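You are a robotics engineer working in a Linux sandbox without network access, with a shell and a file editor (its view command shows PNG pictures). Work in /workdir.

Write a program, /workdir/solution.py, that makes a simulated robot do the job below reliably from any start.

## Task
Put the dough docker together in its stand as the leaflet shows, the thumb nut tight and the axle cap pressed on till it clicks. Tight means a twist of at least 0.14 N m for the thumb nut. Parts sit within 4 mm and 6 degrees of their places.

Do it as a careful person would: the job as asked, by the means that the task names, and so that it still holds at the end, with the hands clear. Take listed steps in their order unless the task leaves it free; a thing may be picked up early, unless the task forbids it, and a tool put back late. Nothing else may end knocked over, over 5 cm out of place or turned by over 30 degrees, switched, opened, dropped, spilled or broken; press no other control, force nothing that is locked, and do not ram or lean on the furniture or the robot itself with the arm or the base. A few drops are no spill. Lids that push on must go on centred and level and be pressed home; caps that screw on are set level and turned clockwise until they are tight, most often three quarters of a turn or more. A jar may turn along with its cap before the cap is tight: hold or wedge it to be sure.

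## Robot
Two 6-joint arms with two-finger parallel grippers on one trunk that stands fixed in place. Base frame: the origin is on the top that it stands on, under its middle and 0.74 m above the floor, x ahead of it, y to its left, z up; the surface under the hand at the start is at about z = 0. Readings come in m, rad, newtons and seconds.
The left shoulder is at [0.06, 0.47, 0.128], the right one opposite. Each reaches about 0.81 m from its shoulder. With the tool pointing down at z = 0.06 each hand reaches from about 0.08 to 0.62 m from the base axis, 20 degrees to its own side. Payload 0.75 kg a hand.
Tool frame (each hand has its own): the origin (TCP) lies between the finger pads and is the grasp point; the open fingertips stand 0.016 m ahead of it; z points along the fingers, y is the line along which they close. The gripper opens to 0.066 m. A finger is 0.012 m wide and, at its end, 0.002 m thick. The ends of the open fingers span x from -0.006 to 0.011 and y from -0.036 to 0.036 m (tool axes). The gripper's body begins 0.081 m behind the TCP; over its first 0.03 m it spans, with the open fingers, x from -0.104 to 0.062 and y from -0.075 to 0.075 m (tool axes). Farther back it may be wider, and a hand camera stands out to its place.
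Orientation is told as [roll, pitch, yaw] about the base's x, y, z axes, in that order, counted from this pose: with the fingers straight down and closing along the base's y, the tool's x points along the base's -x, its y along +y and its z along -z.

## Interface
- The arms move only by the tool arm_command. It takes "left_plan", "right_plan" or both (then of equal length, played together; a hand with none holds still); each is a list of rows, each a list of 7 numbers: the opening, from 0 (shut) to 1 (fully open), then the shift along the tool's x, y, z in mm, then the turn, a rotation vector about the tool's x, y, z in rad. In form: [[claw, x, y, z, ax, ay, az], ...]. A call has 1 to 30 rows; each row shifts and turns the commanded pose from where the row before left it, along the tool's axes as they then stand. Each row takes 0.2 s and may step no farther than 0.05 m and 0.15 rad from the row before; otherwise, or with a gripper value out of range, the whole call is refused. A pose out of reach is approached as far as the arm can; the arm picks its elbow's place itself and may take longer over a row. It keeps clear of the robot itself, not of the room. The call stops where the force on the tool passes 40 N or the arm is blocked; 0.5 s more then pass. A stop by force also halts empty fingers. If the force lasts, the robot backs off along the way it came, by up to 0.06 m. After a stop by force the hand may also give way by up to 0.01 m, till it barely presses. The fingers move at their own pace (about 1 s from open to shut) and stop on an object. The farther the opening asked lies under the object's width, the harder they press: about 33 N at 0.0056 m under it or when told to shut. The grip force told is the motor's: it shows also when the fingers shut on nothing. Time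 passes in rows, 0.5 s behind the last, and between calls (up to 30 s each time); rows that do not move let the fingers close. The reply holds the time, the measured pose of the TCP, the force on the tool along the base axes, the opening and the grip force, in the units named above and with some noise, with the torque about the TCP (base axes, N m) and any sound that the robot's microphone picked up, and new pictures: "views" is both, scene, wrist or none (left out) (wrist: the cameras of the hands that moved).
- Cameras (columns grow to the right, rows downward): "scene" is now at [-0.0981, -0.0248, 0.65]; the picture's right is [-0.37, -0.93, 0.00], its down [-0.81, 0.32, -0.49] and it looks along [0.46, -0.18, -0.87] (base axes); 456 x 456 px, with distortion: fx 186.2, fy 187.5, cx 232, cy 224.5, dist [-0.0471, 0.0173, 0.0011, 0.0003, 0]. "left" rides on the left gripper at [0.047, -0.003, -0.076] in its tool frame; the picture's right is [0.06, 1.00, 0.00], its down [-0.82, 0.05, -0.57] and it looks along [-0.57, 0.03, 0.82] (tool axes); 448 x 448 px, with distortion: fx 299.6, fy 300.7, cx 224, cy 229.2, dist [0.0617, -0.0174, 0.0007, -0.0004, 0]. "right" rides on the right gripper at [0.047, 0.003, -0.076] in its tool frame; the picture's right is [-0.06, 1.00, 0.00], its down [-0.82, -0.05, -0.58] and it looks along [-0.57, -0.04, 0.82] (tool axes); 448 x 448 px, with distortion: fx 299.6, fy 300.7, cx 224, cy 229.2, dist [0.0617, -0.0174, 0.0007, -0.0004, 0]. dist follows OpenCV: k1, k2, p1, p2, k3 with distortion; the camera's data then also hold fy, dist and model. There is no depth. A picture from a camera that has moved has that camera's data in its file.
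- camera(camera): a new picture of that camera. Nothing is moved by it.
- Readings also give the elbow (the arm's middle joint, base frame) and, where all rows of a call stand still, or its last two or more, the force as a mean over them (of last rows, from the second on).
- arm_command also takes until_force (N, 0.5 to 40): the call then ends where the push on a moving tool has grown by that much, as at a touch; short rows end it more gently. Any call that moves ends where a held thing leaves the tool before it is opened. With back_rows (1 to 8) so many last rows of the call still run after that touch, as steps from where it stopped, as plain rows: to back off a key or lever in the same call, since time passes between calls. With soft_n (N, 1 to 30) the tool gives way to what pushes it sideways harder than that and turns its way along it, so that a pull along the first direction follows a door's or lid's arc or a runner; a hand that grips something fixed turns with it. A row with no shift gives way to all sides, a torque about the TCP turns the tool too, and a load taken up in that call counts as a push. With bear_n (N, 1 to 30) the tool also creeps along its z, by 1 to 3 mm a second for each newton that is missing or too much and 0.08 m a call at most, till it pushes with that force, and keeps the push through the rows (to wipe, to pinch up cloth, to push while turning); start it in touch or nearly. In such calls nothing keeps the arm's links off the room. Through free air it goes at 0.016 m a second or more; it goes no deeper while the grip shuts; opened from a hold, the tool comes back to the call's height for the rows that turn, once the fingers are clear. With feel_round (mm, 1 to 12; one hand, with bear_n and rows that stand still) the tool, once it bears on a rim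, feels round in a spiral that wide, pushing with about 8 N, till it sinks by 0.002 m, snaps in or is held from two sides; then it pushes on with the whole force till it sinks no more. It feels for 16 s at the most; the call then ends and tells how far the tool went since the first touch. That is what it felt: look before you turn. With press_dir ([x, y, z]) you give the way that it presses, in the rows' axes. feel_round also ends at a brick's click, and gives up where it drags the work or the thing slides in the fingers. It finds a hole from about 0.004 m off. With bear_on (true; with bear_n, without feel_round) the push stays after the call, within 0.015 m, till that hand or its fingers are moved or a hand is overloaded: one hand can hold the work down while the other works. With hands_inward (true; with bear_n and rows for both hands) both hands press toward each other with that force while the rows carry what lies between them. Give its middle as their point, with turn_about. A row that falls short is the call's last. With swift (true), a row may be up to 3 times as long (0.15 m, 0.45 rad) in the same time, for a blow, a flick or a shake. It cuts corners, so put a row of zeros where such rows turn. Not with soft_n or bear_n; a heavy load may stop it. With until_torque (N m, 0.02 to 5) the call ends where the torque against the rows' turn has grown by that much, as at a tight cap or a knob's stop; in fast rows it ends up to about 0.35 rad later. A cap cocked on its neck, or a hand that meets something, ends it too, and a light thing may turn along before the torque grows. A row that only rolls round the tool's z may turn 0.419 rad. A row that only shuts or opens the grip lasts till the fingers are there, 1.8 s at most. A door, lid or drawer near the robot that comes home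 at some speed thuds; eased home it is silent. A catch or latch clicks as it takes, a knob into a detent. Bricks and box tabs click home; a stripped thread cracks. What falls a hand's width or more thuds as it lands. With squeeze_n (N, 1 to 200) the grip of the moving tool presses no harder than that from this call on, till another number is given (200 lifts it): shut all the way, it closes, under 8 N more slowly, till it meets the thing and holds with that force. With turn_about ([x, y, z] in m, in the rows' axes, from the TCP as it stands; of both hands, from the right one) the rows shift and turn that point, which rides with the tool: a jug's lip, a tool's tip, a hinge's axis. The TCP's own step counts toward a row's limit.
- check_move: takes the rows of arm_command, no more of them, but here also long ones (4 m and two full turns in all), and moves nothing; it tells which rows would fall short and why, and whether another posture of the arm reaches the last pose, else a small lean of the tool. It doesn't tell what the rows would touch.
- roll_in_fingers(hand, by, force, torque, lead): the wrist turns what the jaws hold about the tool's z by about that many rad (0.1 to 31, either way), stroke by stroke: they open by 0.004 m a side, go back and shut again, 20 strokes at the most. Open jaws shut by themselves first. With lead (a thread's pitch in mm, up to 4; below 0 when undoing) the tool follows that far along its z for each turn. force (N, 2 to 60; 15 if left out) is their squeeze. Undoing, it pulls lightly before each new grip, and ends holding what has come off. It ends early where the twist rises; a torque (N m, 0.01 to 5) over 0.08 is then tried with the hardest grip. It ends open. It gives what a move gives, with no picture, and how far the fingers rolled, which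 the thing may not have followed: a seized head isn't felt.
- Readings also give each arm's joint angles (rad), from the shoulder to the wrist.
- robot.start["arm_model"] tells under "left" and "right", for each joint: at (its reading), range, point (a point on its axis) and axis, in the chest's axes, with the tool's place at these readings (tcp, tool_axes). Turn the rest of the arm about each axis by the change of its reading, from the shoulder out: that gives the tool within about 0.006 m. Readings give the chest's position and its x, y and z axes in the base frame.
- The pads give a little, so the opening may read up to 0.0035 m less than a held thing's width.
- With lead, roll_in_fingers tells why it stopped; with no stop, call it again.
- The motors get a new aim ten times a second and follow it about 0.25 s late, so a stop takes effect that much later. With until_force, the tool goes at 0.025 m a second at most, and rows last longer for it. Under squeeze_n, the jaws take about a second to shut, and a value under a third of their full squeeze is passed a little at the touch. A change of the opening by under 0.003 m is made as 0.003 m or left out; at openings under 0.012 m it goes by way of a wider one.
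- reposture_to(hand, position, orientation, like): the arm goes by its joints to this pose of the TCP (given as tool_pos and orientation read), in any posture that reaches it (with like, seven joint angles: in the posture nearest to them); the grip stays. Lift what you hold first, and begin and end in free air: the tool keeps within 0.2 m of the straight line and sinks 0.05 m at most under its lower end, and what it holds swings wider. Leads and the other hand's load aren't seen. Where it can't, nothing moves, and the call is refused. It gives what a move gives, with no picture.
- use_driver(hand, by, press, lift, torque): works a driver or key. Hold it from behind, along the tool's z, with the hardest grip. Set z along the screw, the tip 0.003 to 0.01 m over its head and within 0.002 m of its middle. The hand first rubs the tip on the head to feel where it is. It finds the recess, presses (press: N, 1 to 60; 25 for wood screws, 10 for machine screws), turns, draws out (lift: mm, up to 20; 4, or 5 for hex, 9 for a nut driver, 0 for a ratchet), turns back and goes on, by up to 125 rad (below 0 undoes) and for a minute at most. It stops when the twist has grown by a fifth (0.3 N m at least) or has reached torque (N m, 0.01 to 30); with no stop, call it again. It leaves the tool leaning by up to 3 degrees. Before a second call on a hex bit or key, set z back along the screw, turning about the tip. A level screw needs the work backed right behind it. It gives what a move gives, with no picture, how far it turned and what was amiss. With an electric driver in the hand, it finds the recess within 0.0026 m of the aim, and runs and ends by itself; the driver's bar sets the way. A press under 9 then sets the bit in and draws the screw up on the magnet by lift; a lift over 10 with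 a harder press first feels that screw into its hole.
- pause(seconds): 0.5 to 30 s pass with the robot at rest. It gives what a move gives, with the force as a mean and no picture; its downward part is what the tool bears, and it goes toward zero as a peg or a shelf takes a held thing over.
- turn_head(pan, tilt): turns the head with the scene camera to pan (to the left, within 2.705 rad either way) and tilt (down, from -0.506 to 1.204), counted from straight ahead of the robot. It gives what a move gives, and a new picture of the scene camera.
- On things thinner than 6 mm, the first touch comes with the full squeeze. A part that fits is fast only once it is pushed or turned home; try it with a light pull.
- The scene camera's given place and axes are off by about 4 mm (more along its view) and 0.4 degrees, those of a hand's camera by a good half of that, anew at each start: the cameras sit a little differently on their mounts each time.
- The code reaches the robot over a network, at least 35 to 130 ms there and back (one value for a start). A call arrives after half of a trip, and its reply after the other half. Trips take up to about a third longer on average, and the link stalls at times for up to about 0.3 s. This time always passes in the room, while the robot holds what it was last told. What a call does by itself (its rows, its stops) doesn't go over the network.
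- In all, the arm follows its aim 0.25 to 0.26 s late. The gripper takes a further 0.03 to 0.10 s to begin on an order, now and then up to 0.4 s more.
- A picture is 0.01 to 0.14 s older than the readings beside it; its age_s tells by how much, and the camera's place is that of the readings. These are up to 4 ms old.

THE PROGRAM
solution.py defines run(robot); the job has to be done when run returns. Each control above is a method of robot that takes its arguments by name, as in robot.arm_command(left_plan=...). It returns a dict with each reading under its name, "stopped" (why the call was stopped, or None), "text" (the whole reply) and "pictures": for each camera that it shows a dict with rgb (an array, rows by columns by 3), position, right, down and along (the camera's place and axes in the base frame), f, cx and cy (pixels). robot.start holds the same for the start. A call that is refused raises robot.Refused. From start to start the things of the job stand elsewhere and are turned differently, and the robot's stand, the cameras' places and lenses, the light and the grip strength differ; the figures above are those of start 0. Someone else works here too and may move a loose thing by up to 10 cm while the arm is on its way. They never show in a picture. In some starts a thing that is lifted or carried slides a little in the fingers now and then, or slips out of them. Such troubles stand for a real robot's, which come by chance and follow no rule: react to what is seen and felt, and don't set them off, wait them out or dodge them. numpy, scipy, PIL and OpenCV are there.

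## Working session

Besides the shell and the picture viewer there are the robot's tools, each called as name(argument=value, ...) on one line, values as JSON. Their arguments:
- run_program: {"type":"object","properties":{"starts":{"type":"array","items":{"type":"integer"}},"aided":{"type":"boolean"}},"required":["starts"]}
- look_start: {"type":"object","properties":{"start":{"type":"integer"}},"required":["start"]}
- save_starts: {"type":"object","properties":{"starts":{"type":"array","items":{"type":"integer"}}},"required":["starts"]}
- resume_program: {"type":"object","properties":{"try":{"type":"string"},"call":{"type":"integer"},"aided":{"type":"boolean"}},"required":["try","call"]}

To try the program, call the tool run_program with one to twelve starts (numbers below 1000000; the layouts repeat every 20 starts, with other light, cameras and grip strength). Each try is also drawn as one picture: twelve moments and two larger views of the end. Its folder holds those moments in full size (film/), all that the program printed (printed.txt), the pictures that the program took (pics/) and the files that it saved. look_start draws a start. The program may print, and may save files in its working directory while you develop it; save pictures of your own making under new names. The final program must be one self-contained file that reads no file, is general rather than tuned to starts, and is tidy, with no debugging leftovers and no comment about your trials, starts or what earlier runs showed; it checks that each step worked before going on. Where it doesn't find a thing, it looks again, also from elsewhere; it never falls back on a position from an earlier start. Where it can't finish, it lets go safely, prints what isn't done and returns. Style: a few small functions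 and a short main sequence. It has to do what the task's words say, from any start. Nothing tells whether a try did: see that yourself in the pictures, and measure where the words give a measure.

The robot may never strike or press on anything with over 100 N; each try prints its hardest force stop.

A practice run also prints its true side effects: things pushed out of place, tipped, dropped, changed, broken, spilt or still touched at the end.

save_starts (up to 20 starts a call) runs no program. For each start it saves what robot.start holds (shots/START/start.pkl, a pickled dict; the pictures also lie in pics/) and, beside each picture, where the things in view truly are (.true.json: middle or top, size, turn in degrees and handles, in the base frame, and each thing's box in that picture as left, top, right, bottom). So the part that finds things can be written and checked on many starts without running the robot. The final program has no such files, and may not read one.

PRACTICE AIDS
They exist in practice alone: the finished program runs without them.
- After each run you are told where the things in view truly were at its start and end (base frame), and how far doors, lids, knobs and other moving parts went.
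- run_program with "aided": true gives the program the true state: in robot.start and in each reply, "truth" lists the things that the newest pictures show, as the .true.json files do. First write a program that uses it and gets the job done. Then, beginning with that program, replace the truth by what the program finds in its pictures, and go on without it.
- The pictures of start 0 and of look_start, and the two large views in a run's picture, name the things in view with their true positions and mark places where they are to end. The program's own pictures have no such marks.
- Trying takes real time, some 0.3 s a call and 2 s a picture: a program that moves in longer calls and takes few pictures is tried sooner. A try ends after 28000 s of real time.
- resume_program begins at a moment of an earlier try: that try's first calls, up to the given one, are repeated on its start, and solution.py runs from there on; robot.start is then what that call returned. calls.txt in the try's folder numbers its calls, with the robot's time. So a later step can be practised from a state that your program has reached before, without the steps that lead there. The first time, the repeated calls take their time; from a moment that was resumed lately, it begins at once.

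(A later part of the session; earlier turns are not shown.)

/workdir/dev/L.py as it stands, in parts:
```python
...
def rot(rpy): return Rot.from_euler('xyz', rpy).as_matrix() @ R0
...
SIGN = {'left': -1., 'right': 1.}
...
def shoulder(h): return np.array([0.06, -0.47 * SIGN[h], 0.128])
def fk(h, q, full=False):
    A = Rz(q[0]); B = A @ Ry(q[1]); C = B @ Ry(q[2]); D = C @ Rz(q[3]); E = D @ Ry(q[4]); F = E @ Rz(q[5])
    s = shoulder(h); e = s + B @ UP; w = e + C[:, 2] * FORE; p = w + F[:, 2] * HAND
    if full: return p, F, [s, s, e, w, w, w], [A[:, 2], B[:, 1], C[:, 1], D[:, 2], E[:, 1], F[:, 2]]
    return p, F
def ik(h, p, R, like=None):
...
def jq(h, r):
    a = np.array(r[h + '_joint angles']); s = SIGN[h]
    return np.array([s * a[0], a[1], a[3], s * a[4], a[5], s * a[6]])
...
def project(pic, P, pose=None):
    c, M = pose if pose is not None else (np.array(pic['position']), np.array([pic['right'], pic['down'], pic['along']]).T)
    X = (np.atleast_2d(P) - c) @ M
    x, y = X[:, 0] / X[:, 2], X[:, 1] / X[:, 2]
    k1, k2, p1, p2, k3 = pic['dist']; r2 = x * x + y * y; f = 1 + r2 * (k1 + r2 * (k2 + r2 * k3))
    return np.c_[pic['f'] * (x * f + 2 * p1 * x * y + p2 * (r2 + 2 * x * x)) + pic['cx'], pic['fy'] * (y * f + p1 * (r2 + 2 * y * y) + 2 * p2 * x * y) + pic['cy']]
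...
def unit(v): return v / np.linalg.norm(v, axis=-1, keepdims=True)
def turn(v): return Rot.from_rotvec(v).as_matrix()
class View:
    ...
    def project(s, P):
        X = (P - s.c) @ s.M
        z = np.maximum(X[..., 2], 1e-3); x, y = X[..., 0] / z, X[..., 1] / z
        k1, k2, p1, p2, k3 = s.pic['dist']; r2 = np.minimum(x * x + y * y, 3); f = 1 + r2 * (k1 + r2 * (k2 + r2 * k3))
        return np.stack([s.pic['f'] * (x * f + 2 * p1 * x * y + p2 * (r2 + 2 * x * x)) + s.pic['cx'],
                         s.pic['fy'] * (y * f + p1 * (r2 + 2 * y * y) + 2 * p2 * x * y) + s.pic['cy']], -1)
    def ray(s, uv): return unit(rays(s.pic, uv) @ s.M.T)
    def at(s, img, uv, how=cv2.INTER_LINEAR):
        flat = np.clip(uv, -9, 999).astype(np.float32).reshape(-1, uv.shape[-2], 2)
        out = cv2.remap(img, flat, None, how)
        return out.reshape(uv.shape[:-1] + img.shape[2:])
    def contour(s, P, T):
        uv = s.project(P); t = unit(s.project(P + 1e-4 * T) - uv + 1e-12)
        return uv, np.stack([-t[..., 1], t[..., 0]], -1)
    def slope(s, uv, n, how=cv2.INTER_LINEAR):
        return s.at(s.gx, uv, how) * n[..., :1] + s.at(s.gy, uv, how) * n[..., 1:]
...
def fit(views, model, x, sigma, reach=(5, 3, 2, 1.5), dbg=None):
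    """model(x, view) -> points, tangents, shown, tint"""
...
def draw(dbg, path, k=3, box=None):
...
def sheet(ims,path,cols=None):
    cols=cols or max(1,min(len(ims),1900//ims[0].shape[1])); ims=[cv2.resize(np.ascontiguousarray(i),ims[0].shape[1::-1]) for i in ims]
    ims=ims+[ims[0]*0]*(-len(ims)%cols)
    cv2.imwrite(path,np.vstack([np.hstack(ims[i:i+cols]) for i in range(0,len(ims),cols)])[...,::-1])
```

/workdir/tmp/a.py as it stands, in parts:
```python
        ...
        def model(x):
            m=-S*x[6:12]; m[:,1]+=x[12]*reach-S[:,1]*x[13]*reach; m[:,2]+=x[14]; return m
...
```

```bash
cd /workdir
cat > dev/vis2.py <<'EOF'
FINGER = np.array([[-18.9, 4.7, -30], [-1.5, -.2, 16.5], [8.4, .1, 17.4], [14.4, 15.8, -15]]) / 1000
Z = np.array([0, 0, 1.])
def basis(a):
    e = unit(np.cross(a, [0, 1., 0] if abs(a[1]) < .9 else [1., 0, 0])); return e, np.cross(a, e)
def circle(c, a, r, n):
    e, f = basis(a); t = np.arange(n) * 2 * np.pi / n
    out = np.cos(t)[:, None] * e + np.sin(t)[:, None] * f
    return c + r * out, np.cross(a, out), out
RING = {'disc': (.0177, .0046, .010), 'spacer': (.0107, .0046, .010), 'wheel': (.0190, .0046, .012), 'nut': (.0145, .0046, .010)}
def ring_model(kind, top, a, v):
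    R, r, H = RING[kind]
    P1, T1, o1 = circle(top, a, R, 40); P2, T2, _ = circle(top, a, r, 20)
    bright = np.array([1., 0, 0]) * (kind != 'spacer')
    tint = np.vstack([np.tile(-bright, (40, 1)), np.tile([.8, .4, 0], (20, 1))])
    return np.vstack([P1, P2]), np.vstack([T1, T2]), np.ones(60, bool), tint
def finger_mask(v, p, R, gap):
    for sg in (1, -1):
        C, A, B, D = (FINGER + [0, gap / 2, 0]) * [1, sg, 1]
        line = lambda a, b, k: a + np.linspace(0, k, 8)[:, None] * (b - a)
        P = np.vstack([line(A, C, 1.6)[::-1], line(B, D, 1.9)])
        uv = v.project(P @ R.T + p)
        side = 900 if sg > 0 else -450
        uv = np.vstack([uv, [[side, uv[-1, 1]], [side, 900], [uv[0, 0], 900]]])
        poly = [np.round(uv).astype(np.int32)]
        cv2.fillPoly(v.free, poly, 0); cv2.polylines(v.free, poly, True, 0, 5)
def search(v, model, x, steps):
    """best of the shifted copies of the model"""
    P, T, ok, tint = model(x, v); P, T, tint = P[ok], T[ok], tint[ok]
    _, n = v.contour(P, T)
    uv = v.project(P + steps[:, None])
    g = v.slope(uv, n); e = np.where(tint.any(-1), (g * tint).sum(-1), np.linalg.norm(g, axis=-1))
    free = v.at(v.free, uv, cv2.INTER_NEAREST)
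    return (np.where(free, np.tanh(e / 8), 0.15)).mean(1)
def grid(r, d, e1=(1, 0, 0), e2=(0, 1, 0)):
    t = np.arange(-r, r + d / 2, d); a, b = np.meshgrid(t, t)
    return a.reshape(-1, 1) * np.array(e1) + b.reshape(-1, 1) * np.array(e2)
EOF
cat dev/lib0.py dev/kin.py dev/vis.py dev/vis2.py > dev/L.py
cat > tmp/obs.py <<'EOF'
import sys; sys.path.insert(0,'dev')
from L import *
G,X=pickle.load(open('tmp/fingfit.pkl','rb'))
KIND={'end disc':'disc','spacer':'spacer','pin wheel':'wheel'}
OUT={}
for st in (1,3,8):
    log,_=pickle.load(open(f'runs/006_start{st}/log.pkl','rb'))
    marks=[(KIND[t['name']],np.r_[t['centre'][:2],t['foot_top_z'][1]]) for t in log[0]['truth'] if t['name'] in KIND]
    ims=[];obs=[]
    for r in log[:-4]:
        for h,pic in r.get('pictures',{}).items():
            if h=='scene': continue
            v=View(pic); p=np.array(r[h+'_tool_pos']); R=rot(r[h+'_orientation'])
            x=X[(st,h)]; v.c=v.c+R@x[:3]; v.M=R@turn(x[3:])@R.T@v.M; finger_mask(v,p,R,r[h+'_finger_gap'])
            c0,M0=v.c.copy(),v.M.copy()
            def seen(): return [i for i,(k,P) in enumerate(marks) if (P-v.c)@v.M[:,2]>0.05 and v.at(v.free,v.project(P[None]),cv2.INTER_NEAREST)[0] and np.linalg.norm(P-v.c)<0.45]
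            S=seen()
            if len(S)<2: continue
            # coarse: colour score under image shift
            im=v.img; Rr,Gg,Bb=im[...,0],im[...,1],im[...,2]; blue=np.clip((Bb-Rr)/(Bb+Rr+10)/0.25,0,1)
            sh=grid(45,2,(1,0),(0,1)); sc=0
            for i in S:
                k,P=marks[i]; Rr_=RING[k][0]
                a=v.project(circle(P,Z,Rr_*0.7,12)[0]); b=v.project(circle(P-Z*0.005,Z,Rr_*1.6+0.003,12)[0])
                sc=sc+v.at(blue,b+sh[:,None]).mean(1)*(1-v.at(blue,a+sh[:,None]).mean(1))
            s=sh[np.argmax(sc)]; m=v.project(np.mean([marks[i][1] for i in S],0)[None])
            a,b=v.ray(m)[0],v.ray(m+s)[0]; v.M=turn(np.cross(b,a))@v.M
            found={}
            for rnd in range(2):
                found={};dbg=[]
                for i in seen():
                    k,P=marks[i]; model=lambda x,v:ring_model(k,x,Z,v)
                    steps=grid(0.012 if rnd==0 else 0.005,0.0007); x0=P+steps[np.argmax(search(v,model,P,steps))]
                    x,f,n=fit([v],model,x0,[0.005]*3,(3,2,1.5),dbg)
                    if f>0.6 and n>30: found[i]=(v.project(x[None])[0],np.linalg.norm(x-v.c),f)
                if len(found)<2: break
                from scipy.optimize import least_squares
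                def res(z):
                    v.c=c0+z[:3]; v.M=turn(z[3:])@M0
                    return np.r_[z[:3]/0.01,z[3:]/0.06,np.concatenate([(v.project(marks[i][1][None])[0]-o[0])/0.3 for i,o in found.items()])]
                o=least_squares(res,np.zeros(6),loss='soft_l1',f_scale=3); res(o.x)
            if len(found)<2: continue
            obs.append(dict(h=h,q=ik(h,p,R,jq(h,r)),c0=c0,M0=M0,p=p,R=R,pic={k:w for k,w in pic.items() if k!='rgb'},found=found,z=o.x,res=o.fun[6:]*0.3,rng={i:np.linalg.norm(marks[i][1]-v.c) for i in found},t=r['time']))
            if len(found)>=5 and len(ims)<400 and len(obs)%7==0: ims+=draw(dbg,None,3,470)
    OUT[st]=(marks,obs); print(st,len(obs),'median res',np.median(np.abs(np.concatenate([o['res'] for o in obs if len(o['found'])>=5]))))
    for k in RING:
        a=[o['found'][i][1]/o['rng'][i] for o in obs for i in o['found'] if marks[i][0]==k and len(o['found'])>=5]
        if a: print(k,len(a),np.median(a),np.std(a))
    sheet(ims[:4],f'tmp/m{st}.png')
pickle.dump(OUT,open('tmp/obs.pkl','wb'))
for o in OUT[1][1]:
    if len(o['found'])>=5: print(o['h'][0],o['q'].round(2),(o['z'][:3]*1000).round(1),np.degrees(o['z'][3:]).round(1))
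EOF
time python3 tmp/obs.py
```

```text
1 45 median res 0.05334349527191762
disc 37 0.9910930423740412 0.0035901326475469347
spacer 74 0.9984212981766932 0.008861547155291543
wheel 55 1.0014154441946677 0.0022125452330066697
3 47 median res 0.04967014654502577
disc 44 0.9936322477381762 0.002448497068019607
spacer 84 0.9942697494365962 0.008157473997977924
wheel 55 1.0055523236588493 0.0019010004923599904
8 45 median res 0.05090438889018856
disc 37 0.9875758814891404 0.004558571540497299
spacer 74 0.9983432997444883 0.008513323070644653
wheel 60 1.0029090044779516 0.003016780365413921
r [ 0.98 -0.12  1.89  0.03  1.59  2.12] [-2.2  4.   3.5] [ 2.7  0.5 -4.7]
r [ 0.81 -0.35  2.07  0.12  1.55  0.66] [-7.2  0.9  3. ] [ 4.6  0.8 -4.6]
l [-0.57 -0.79  2.5  -0.6   1.09 -0.57] [-3.   1.1  3.3] [-2.9 -3.1 -1.5]
r [ 0.99 -0.26  2.    0.02  1.57  1.24] [-6.7  7.4  2.2] [ 3.   0.7 -4.9]
l [-1.34 -0.58  2.41  0.23  0.93 -0.85] [-7.7  0.4  1.9] [-1.7  0.3 -3.6]
r [ 0.77 -0.4   2.2   0.17  1.38  1.26] [-6.2  3.5  5.1] [ 3.8 -0.1 -5.2]
r [ 1.04 -0.5   2.05 -0.13  1.47 -2.33] [-12.4  -3.6   0.9] [ 3.   1.  -3.7]
r [ 0.83 -0.25  1.98  0.02  1.62 -0.52] [-10.9  -0.3  -0.1] [ 3.7  1.2 -4.5]
r [ 1.04 -0.47  2.22 -0.08  1.41  0.06] [-13.4   3.   -0.4] [ 4.   1.9 -4.4]
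r [ 1.15 -0.17  1.68 -0.13  1.95 -0.03] [-15.9   3.2  -2.1] [ 2.9  0.9 -3.8]
r [ 0.77 -0.16  1.77  0.19  1.78  1.25] [-10.9   3.3   4. ] [ 3.3 -1.  -4.3]
l [-1.29 -0.44  2.22  0.25  1.1   0.45] [-6.  -2.6  0.3] [-1.4  0.8 -3.8]
r [ 0.61 -0.43  2.07  0.16  1.44 -2.78] [-4.1 -4.5  3.8] [ 3.   0.7 -4.6]
l [-1.13 -0.61  2.31  0.07  1.07  0.47] [-5.1 -2.8  1.4] [-2.  -0.2 -3.6]
r [ 0.89 -0.45  1.87  0.11  1.78  0.92] [-15.8   4.    1.6] [ 4.  -0.1 -3.9]
r [ 1.21 -0.11  1.84 -0.08  1.69  1.7 ] [-5.2  5.4  3.2] [ 3.   1.3 -4.3]
r [ 0.98 -0.49  1.98 -0.11  1.68 -0.72] [-12.8  -2.   -1.6] [ 3.9  2.  -3.5]
l [-0.8  -0.34  1.96 -0.28  1.46 -0.19] [-3.8 -0.9  1.2] [-3.9 -0.9 -3. ]
r [ 0.66 -0.15  1.92  0.15  1.7  -0.19] [-6.8  1.5  1.5] [ 3.3  0.9 -4.8]
l [-0.53 -0.86  2.56 -0.5   1.06  0.9 ] [-1.3 -1.4  2.8] [-2.2 -3.1 -1.9]
r [ 0.9  -0.64  2.11 -0.06  1.59 -0.72] [-11.5   0.1  -0.8] [ 4.   2.2 -3.4]
l [-1.1  -0.5   2.09 -0.12  1.22 -1.71] [-8.5  0.1  4.7] [-3.1 -0.7 -3.3]
r [ 1.04 -0.75  2.35 -0.13  1.35 -0.75] [-13.2  -0.7  -1.6] [ 3.9  2.9 -3.6]
l [-1.37  0.34  1.2   0.01  1.2   0.48] [-1.9 -2.4  1.7] [-2.3  0.3 -3.7]
l [-1.39  0.61  0.83  0.    1.55 -0.1 ] [-1.9 -0.9  1.1] [-2.7  1.3 -4.1]
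l [-1.26  0.35  1.17 -0.01  1.17  1.35] [-2.9 -3.   3.3] [-2.2 -0.5 -3.5]
l [-1.29 -0.04  1.68 -0.    1.26 -2.46] [-9.7 -0.4  4.5] [-2.8  0.  -3.5]
l [-1.4   0.25  1.27  0.    1.58 -2.3 ] [-9.7 -0.2  4.5] [-3.1  1.3 -4. ]
r [ 1.46  0.36  1.1  -0.    1.45  1.1 ] [-5.9  1.   6.7] [ 3.2  4.1 -3.4]
r [1.42 0.65 0.59 0.01 1.72 0.56] [-7.2  0.4  5. ] [ 2.9  4.  -2.8]
real	0m21.364s
user	0m21.231s
sys	0m0.150s
```

View /workdir/tmp/m8.png

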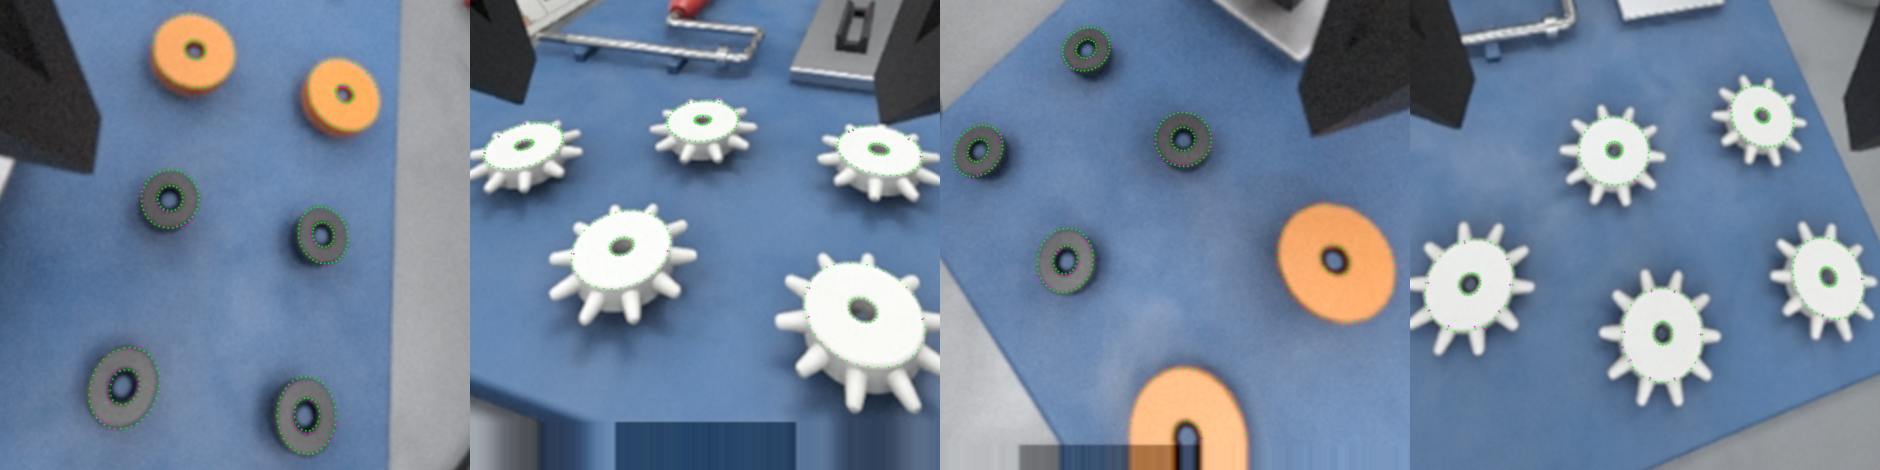

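```bash
cd /workdir; cat > tmp/kfit.py <<'EOF'
import sys; sys.path.insert(0,'dev')
from L import *
from scipy.optimize import least_squares
OUT=pickle.load(open('tmp/obs.pkl','rb'))
def grav(h,q):
    p,R,pts,ax=fk(h,q,True)
    ms=[(0.8,(pts[1]+2*pts[2])/3,1),(0.75,(pts[2]+pts[3])/2,2),(0.7,pts[3]+R[:,2]*0.08,5)]
    return np.array([sum(np.cross(c-pts[j],[0,0,-9.8*m])@ax[j] for m,c,k in ms if k>=j) for j in range(6)])
class V0(View):
    def __init__(s,pic): s.pic=pic
for st,(marks,obs) in OUT.items():
  log,rec=pickle.load(open(f'runs/006_start{st}/log.pkl','rb'))
  for h in SIGN:
    O=[o for o in obs if o['h']==h and len(o['found'])>=3 and np.abs(o['res']).max()<1]
    for o in O:
        rr=[r for r in rec if r[0]==h and log[r[-1]]['time']==o['t']]
        o['sg']=np.sign(rr[0][3]-rr[0][1]) if rr else np.zeros(6); o['g']=grav(h,o['q'])
    def run(use):
        def res(x):
            out=[]
            for o in O:
                q=o['q']; g=o['g']
                dq=x[:6]+use[0]*x[6:12]*g+use[1]*x[12:18]*o['sg']+use[2]*x[24:30]*(q-[0,0,1.6,0,1.4,0])+use[3]*x[30:36]*np.tanh(g/0.03)
                p,R=fk(h,q+dq); v=V0(o['pic'])
                v.c=p+R@(o['R'].T@(o['c0']-o['p'])+x[18:21])+use[4]*x[36:39]; v.M=R@turn(x[21:24])@o['R'].T@o['M0']
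                out+=[(v.project(marks[i][1][None])[0]-f[0]) for i,f in o['found'].items()]
            return np.r_[np.concatenate(out),x[:18]/0.1,x[18:21]/0.003,x[21:24]/0.01,x[24:36]/0.1,x[36:]/0.01]
        r=least_squares(res,np.zeros(39)); return r.x,np.sqrt((r.fun[:-39]**2).mean())
    print(st,h,len(O))
    for use in [(0,0,0,0,0),(1,0,0,0,0),(1,1,0,0,0),(1,1,0,1,0),(1,1,1,1,1)]:
        x,e=run(use); x=(x*1000).round(1)
        print('  ',use,round(e,2),*(['off',x[:6],'sag',x[7:11],'bl',x[12:18],'cam',x[18:24]] if use==(1,1,0,0,0) else ['gs',x[31:35],'scale',x[24:30],'base',x[36:]] if use[2] else []))
EOF
time python3 tmp/kfit.py
```

```text
1 left 24
   (0, 0, 0, 0, 0) 1.01
   (1, 0, 0, 0, 0) 0.9
   (1, 1, 0, 0, 0) 0.88 off [  0.4 -19.8  21.  -43.9 -39.5  65.6] sag [ 0.8 -1.6 14.8 -0.3] bl [ 0.3  0.3  0.  -0.3 -0.2  0.5] cam [-1.1 -3.  -2.8 -3.4  8.7  1.1]
   (1, 1, 0, 1, 0) 0.85
   (1, 1, 1, 1, 1) 0.14 gs [ 0.  -2.6  0.  -0.4] scale [-4.1 11.9 -0.9 11.9 -1.1  0.2] base [-8.4  2.9  1. ]
1 right 21
   (0, 0, 0, 0, 0) 1.16
   (1, 0, 0, 0, 0) 0.67
   (1, 1, 0, 0, 0) 0.59 off [ -8.2 -38.3  68.1  60.  -29.5  58.7] sag [  1.7 -14.   54.   25.9] bl [ 1.5 -0.7 -0.4  0.2 -0.4  0.9] cam [ -0.3  -0.3  -1.7 -17.3   4.3   1.6]
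   (1, 1, 0, 1, 0) 0.56
   (1, 1, 1, 1, 1) 0.32 gs [-0.6 -1.6 -1.   0.3] scale [  0.6  11.9   1.4 -11.    3.9   0.2] base [-6.6 -4.5  0.6]
3 left 22
   (0, 0, 0, 0, 0) 1.0
   (1, 0, 0, 0, 0) 0.8
   (1, 1, 0, 0, 0) 0.77 off [  5.7 -31.4  21.  -60.3 -40.5 -65.1] sag [ 1.4  0.3 18.7 -4.3] bl [-0.1 -0.1 -0.2  0.8 -0.2 -0. ] cam [-0.7 -0.9 -1.4  1.3  0.4 -1.3]
   (1, 1, 0, 1, 0) 0.76
   (1, 1, 1, 1, 1) 0.21 gs [ 1.8 -1.   0.2 -1.4] scale [-5.9  4.4  1.4  4.7  3.8 -0.4] base [-8.6  3.9  1.7]
3 right 24
   (0, 0, 0, 0, 0) 0.45
   (1, 0, 0, 0, 0) 0.37
   (1, 1, 0, 0, 0) 0.35 off [ 4.  -7.3  1.  -5.1 -8.2  8.3] sag [ 0.7  0.1 14.5  5.2] bl [0.3 1.2 0.3 0.1 0.2 0.4] cam [ 0.4  1.1 -0.5 -3.2  5.3  0.8]
   (1, 1, 0, 1, 0) 0.34
   (1, 1, 1, 1, 1) 0.26 gs [ 0.5  0.2 -1.1  0.1] scale [  3.  -15.4   0.2  -7.7   0.9   0.5] base [-1.  -0.5  0.4]
8 left 21
   (0, 0, 0, 0, 0) 0.34
   (1, 0, 0, 0, 0) 0.27
   (1, 1, 0, 0, 0) 0.24 off [  2.3 -12.8  12.4 -17.5 -16.2   6.1] sag [ 0.5 -1.5 15.5  7.2] bl [-0.4  0.3 -0.2  0.1 -0.6  0.1] cam [ 0.7 -0.4 -0.5 -1.2  3.8  0.7]
   (1, 1, 0, 1, 0) 0.23
   (1, 1, 1, 1, 1) 0.13 gs [0.6 0.7 0.2 0.3] scale [-3.7  2.2  0.9 -1.1  3.  -0.3] base [-1.8  1.1  2.2]
8 right 20
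   (0, 0, 0, 0, 0) 0.88
   (1, 0, 0, 0, 0) 0.76
   (1, 1, 0, 0, 0) 0.66 off [-5.7  4.8 -6.4  5.1 26.8 40.7] sag [ -0.7   1.5 -28.8   2.6] bl [-0.2 -1.2 -0.9 -1.   0.8 -0.5] cam [-0.7 -3.2 -3.2 -9.7 -1.7  1.3]
   (1, 1, 0, 1, 0) 0.61
   (1, 1, 1, 1, 1) 0.31 gs [0.2 1.8 0.2 0.7] scale [ -1.4   9.5  -1.4 -12.2  -1.3   0. ] base [ 4.  -0.2  1.7]
real	0m27.760s
user	0m29.276s
sys	0m0.085s
```

```bash
cd /workdir; cat > tmp/kfit2.py <<'EOF'
exec(open('tmp/kfit.py').read().split('for st,(marks')[0])
names={'off':(6,.1),'cam':(6,[.003]*3+[.01]*3),'base':(3,.02),'brot':(2,.03),'sag':(6,.1),'bl':(6,.01),'scale':(6,.05),'gs':(6,.01),'len':(3,.005)}
for st,(marks,obs) in OUT.items():
  log,rec=pickle.load(open(f'runs/006_start{st}/log.pkl','rb'))
  for h in SIGN:
    O=[o for o in obs if o['h']==h and len(o['found'])>=3 and np.abs(o['res']).max()<1]
    for o in O:
        rr=[r for r in rec if r[0]==h and log[r[-1]]['time']==o['t']]
        o['sg']=np.sign(rr[0][3]-rr[0][1]) if rr else np.zeros(6); o['g']=grav(h,o['q'])
    def run(use):
        sig=np.concatenate([np.ones(names[k][0])*names[k][1] for k in use])
        def un(x):
            d={k:np.zeros(n[0]) for k,n in names.items()};i=0
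            for k in use: n=names[k][0]; d[k]=(x*sig)[i:i+n]; i+=n
            return d
        def res(x):
            d=un(x);out=[];B=turn(np.r_[d['brot'],0])
            for o in O:
                q=o['q']; g=o['g']
                dq=d['off']+d['sag']*g+d['bl']*o['sg']+d['scale']*(q-[0,0,1.6,0,1.4,0])+d['gs']*np.tanh(g/0.03)
                p,R,pts,_=fk(h,q+dq,True); v=V0(o['pic'])
                p=p+unit(pts[2]-pts[1])*d['len'][0]+unit(pts[3]-pts[2])*d['len'][1]
                p=B@(p-shoulder(h))+shoulder(h)+d['base'];R=B@R
                v.c=p+R@(o['R'].T@(o['c0']-o['p'])+d['cam'][:3]); v.M=R@turn(d['cam'][3:])@o['R'].T@o['M0']
                out+=[(v.project(marks[i][1][None])[0]-f[0]) for i,f in o['found'].items()]
            return np.r_[np.concatenate(out),x*0.5]
        r=least_squares(res,np.zeros(len(sig))); return un(r.x),np.sqrt((r.fun[:-len(sig)]**2).mean())
    b=['off','cam','base'];print(st,h,end=' ')
    for ex in [[],['brot'],['sag'],['len'],['scale'],['sag','brot'],['sag','bl'],['sag','len'],['sag','scale'],['sag','brot','bl','len']]:
        d,e=run(b+ex); print('+'.join(ex),round(e,2),end=' | ')
    print('\n   ',*[f'{k}{(v*1000).round(1)}' for k,v in d.items() if v.any()])
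EOF
time python3 tmp/kfit2.py
```

```text
1 left  0.22 | brot 0.2 | sag 0.18 | len 0.2 | scale 0.17 | sag+brot 0.18 | sag+bl 0.17 | sag+len 0.18 | sag+scale 0.16 | sag+brot+bl+len 0.16 | 
    off[ 13.7   1.1   4.8 -39.8 -39.4  82.2] cam[ 0.   0.2 -1.2  5.6  1.6  0.9] base[-8.3  1.7 -0.5] brot[0.3 0.5] sag[ 0.  -0.3 -2.4 -4.9  6.6  0. ] bl[ 0.2  0.2 -0.   0.1  0.1  0.3] len[-0.1 -1.   0. ]
1 right  0.34 | brot 0.33 | sag 0.34 | len 0.34 | scale 0.34 | sag+brot 0.32 | sag+bl 0.33 | sag+len 0.34 | sag+scale 0.34 | sag+brot+bl+len 0.32 | 
    off[-17.  -14.8   8.1  59.4 -28.8  51.8] cam[  0.2  -0.1  -3.5 -14.9   0.2   0.5] base[-6.8 -3.8 -3.5] brot[-10.2   0.2] sag[ 0.   0.  -3.2 -6.5 -7.   0. ] bl[ 0.  -0.6 -0.5 -0.1 -0.4  0.5] len[ 0.2 -0.5  0. ]
3 left  0.26 | brot 0.23 | sag 0.25 | len 0.25 | scale 0.23 | sag+brot 0.22 | sag+bl 0.23 | sag+len 0.24 | sag+scale 0.23 | sag+brot+bl+len 0.18 | 
    off[ 20.7  -0.8  -1.2 -59.9 -35.  -46.7] cam[-0.9  0.6 -1.8  4.5  1.  -0.7] base[-8.5  2.1 -0.8] brot[-2.3  3.2] sag[ 0.  -0.4 -0.7 -7.8 -6.8 -0. ] bl[-0.1  0.4  0.2 -0.2 -0.2  0.3] len[ 0.3 -0.9  0. ]
3 right  0.3 | brot 0.28 | sag 0.29 | len 0.29 | scale 0.28 | sag+brot 0.27 | sag+bl 0.28 | sag+len 0.29 | sag+scale 0.28 | sag+brot+bl+len 0.26 | 
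    off[ 1.2 -9.   1.7 -2.6 -9.3  6.2] cam[ 1.5  1.1 -0.8 -3.   0.7 -0.6] base[-1.3 -0.7 -1. ] brot[-6.4 -0.9] sag[ 0.   0.6 -0.7 -3.4 -2.4 -0. ] bl[-0.   0.3  0.4  0.1  0.4 -0. ] len[0.1 0.5 0. ]
8 left  0.16 | brot 0.16 | sag 0.16 | len 0.16 | scale 0.15 | sag+brot 0.16 | sag+bl 0.15 | sag+len 0.15 | sag+scale 0.14 | sag+brot+bl+len 0.14 | 
    off[  5.2  -2.8   4.4 -16.3 -17.4   9.1] cam[ 0.9 -0.4 -0.8 -1.7  2.7  0.8] base[-1.7 -0.1  1. ] brot[2.4 0.6] sag[-0.  -0.1 -0.6  6.3  1.5 -0. ] bl[-0.2 -0.  -0.1 -0.  -0.2  0. ] len[ 0.1 -0.8  0. ]
8 right  0.34 | brot 0.32 | sag 0.32 | len 0.34 | scale 0.33 | sag+brot 0.3 | sag+bl 0.31 | sag+len 0.32 | sag+scale 0.32 | sag+brot+bl+len 0.29 | 
    off[-1.5 -4.1  4.7 10.6 30.1 44.6] cam[-0.3 -2.4 -3.7 -8.6 -2.6  1.3] base[ 4.8  0.  -0.7] brot[0.8 6.6] sag[ 0.  -0.  -1.4 -3.9 -6.8  0. ] bl[-0.1 -0.2 -0.3 -0.1 -0.1  0.5] len[-0.1 -0.9  0. ]
real	0m36.298s
user	0m36.050s
sys	0m0.088s
```

```bash
cd /workdir
cat > tmp/kfit3.py <<'EOF'
exec(open('tmp/kfit.py').read().split('for st,(marks')[0])
G,X=pickle.load(open('tmp/fingfit.pkl','rb'))
CAL={}
for st,(marks,obs) in OUT.items():
  for h in SIGN:
    O=[o for o in obs if o['h']==h and len(o['found'])>=3 and np.abs(o['res']).max()<1]
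    c=O[0]['R'].T@(O[0]['c0']-O[0]['p']); M=O[0]['R'].T@O[0]['M0']
    sig=np.r_[[.1]*6,[.02]*3,[.003]*3,[.01]*3]
    def res(x):
        d=x*sig;out=[]
        for o in O:
            p,R=fk(h,o['q']+d[:6]); v=V0(o['pic']); v.c=p+d[6:9]+R@(c+d[9:12]); v.M=R@turn(d[12:])@M
            out+=[(v.project(marks[i][1][None])[0]-f[0]) for i,f in o['found'].items()]
        return np.r_[np.concatenate(out),x*.5]
    r=least_squares(res,np.zeros(15),loss='soft_l1',f_scale=.3); d=r.x*sig
    CAL[st,h]=(d[:6],d[6:9],c+d[9:12],turn(d[12:])@M); print(st,h,np.sqrt((r.fun[:-15]**2).mean()),d[9:]*1000)
pickle.dump(CAL,open('tmp/cal.pkl','wb'))
EOF
python3 tmp/kfit3.py
cat > tmp/views.py <<'EOF'
import sys; sys.path.insert(0,'dev')
from L import *
CAL=pickle.load(open('tmp/cal.pkl','rb'))
def views(run,st,upto=None):
    log=pickle.load(open(f'runs/{run}/log.pkl','rb'))
    if isinstance(log,tuple): log=log[0]
    out=[]
    for i,r in enumerate(log[:upto]):
        for h,pic in r.get('pictures',{}).items():
            if h=='scene' or h+'_tool_pos' not in r: continue
            v=View(pic); q=ik(h,np.array(r[h+'_tool_pos']),rot(r[h+'_orientation']),jq(h,r))
            if q is None: continue
            o,b,c,M=CAL[st,h]; p,R=fk(h,q+o); p=p+b; v.c=p+R@c; v.M=R@M; finger_mask(v,p,R,r[h+'_finger_gap']); v.name=(run,i,h); out.append(v)
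    return out
def rectify(v,z,x0,x1,y0,y1,s):
    X,Y=np.meshgrid(np.arange(x1,x0,-s),np.arange(y1,y0,-s),indexing='ij')
    im=v.at(((v.rgb/255.)**.7*255).astype(np.uint8),v.project(np.stack([X,Y,X*0+z],-1)),cv2.INTER_CUBIC).copy()
    for x in np.arange(np.ceil(x0*50)/50,x1,0.02):
        r=int(round((x1-x)/s)); cv2.line(im,(0,r),(12,r),(255,255,0)); cv2.putText(im,'%.2f'%x,(14,r+4),0,0.4,(255,255,0))
    for y in np.arange(np.ceil(y0*50)/50,y1,0.02):
        r=int(round((y1-y)/s)); cv2.line(im,(r,0),(r,12),(255,255,0)); cv2.putText(im,'%.2f'%y,(r-18,24),0,0.4,(255,255,0))
    return im
EOF
cat > tmp/a.py <<'EOF'
exec(open('tmp/views.py').read())
V=views('006_start1',1)+views('006_start8',8)
def best(P,n):
    sc=[(v.at(v.free,v.project(P),cv2.INTER_NEAREST).mean()>.99)*(unit(v.c-P.mean(0))[2]**2)/np.linalg.norm(v.c-P.mean(0)) for v in V]
    return [V[i] for i in np.argsort(sc)[::-1][:n]]
a=best(np.array([[.237,.034,.024],[.405,.034,.024],[.32,-.15,.024],[.237,-.02,.024],[.32,-.02,.024]]),1)[0]
b=best(np.array([[.14,.034,.024],[.2,.034,.024],[.14,-.2,.024],[.2,-.2,.024],[.17,-.03,.024]]),1)[0]
print(a.name,b.name,a.c,b.c)
sheet([rectify(a,.024,.22,.42,-.21,.06,.0003),rectify(b,.022,.10,.30,-.21,.06,.0003)],'tmp/m.png',2)
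EOF
python3 tmp/a.py
```

```text
1 left 0.24709065370142513 [ 1.0846  0.24   -1.5703  5.3564 -2.0002  0.312 ]
1 right 0.37360718947803395 [ -1.2629  -0.7572  -1.6098 -14.2432   0.2302   0.7221]
3 left 0.2999648105537173 [-0.6521 -0.2378 -0.9416  4.0415 -0.9077 -0.2426]
3 right 0.3138166420223643 [ 2.3161 -0.8287 -0.0881 -3.2319  2.4204  0.5292]
8 left 0.23243309179179503 [ 0.481  -0.4583 -1.3942 -4.7067  0.9722  0.329 ]
8 right 0.4075842522634885 [ 1.274  -2.9643 -1.6646 -8.2068 -3.5437  1.2321]
('006_start8', 34, 'right') ('006_start1', 8, 'right') [0.1577 0.0892 0.3148] [ 0.2063 -0.3254  0.2746]
```

View /workdir/tmp/m.png

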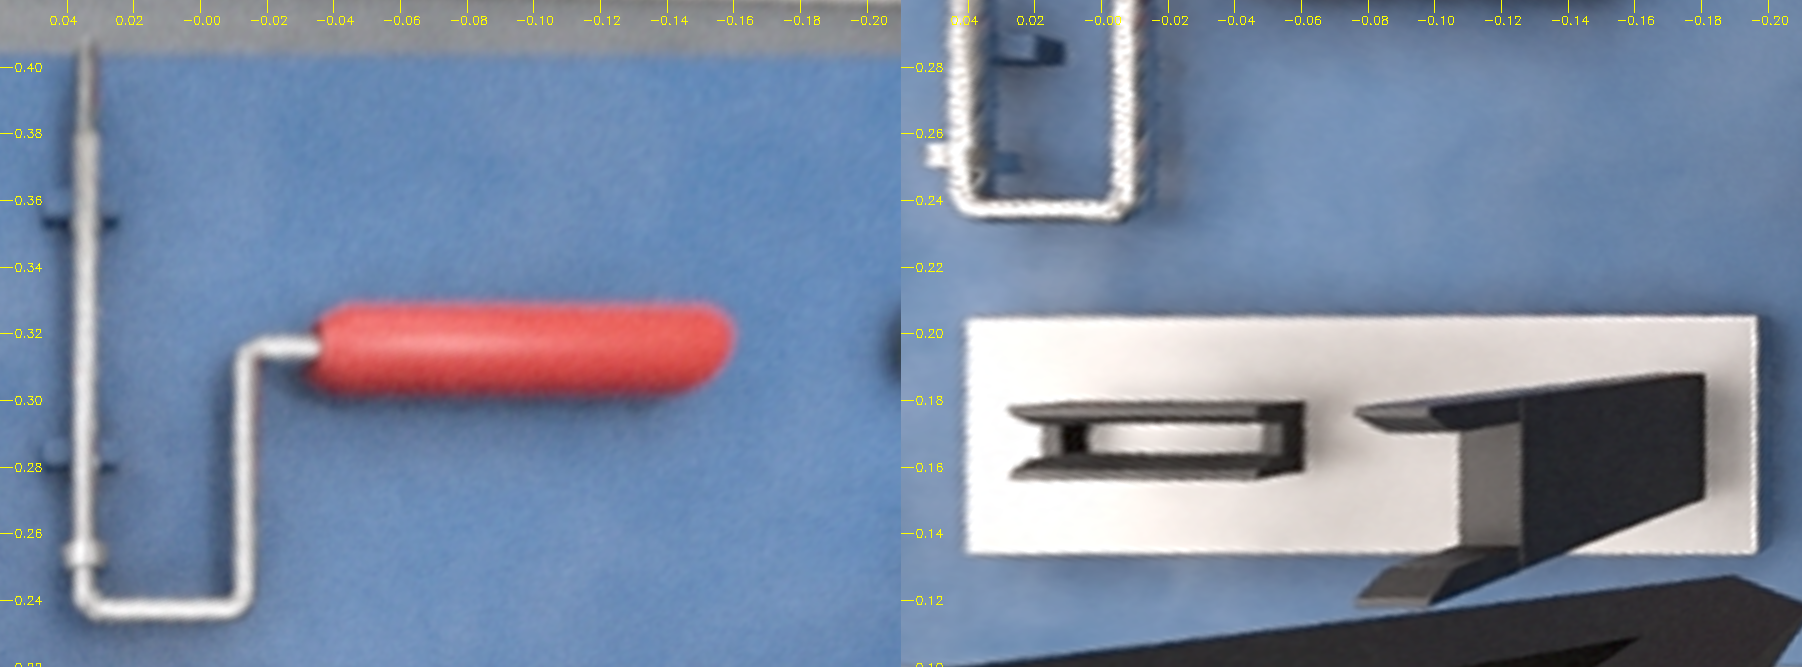

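```bash
cd /workdir && ls && wc -l dev/*.py tmp/*.py
```

```text
dev
pics
runs
shots
solution.py
start0
tmp
  207 dev/L.py
   14 dev/crop.py
   13 dev/e1.py
   28 dev/e2.py
   28 dev/e3.py
   35 dev/e4.py
   46 dev/kin.py
   44 dev/lib0.py
   55 dev/lib1.py
   14 dev/mont.py
   81 dev/vis.py
   36 dev/vis2.py
    9 tmp/a.py
   30 tmp/fing.py
   49 tmp/fing2.py
   32 tmp/kfit.py
   31 tmp/kfit2.py
   17 tmp/kfit3.py
   52 tmp/obs.py
   22 tmp/views.py
  843 total
```

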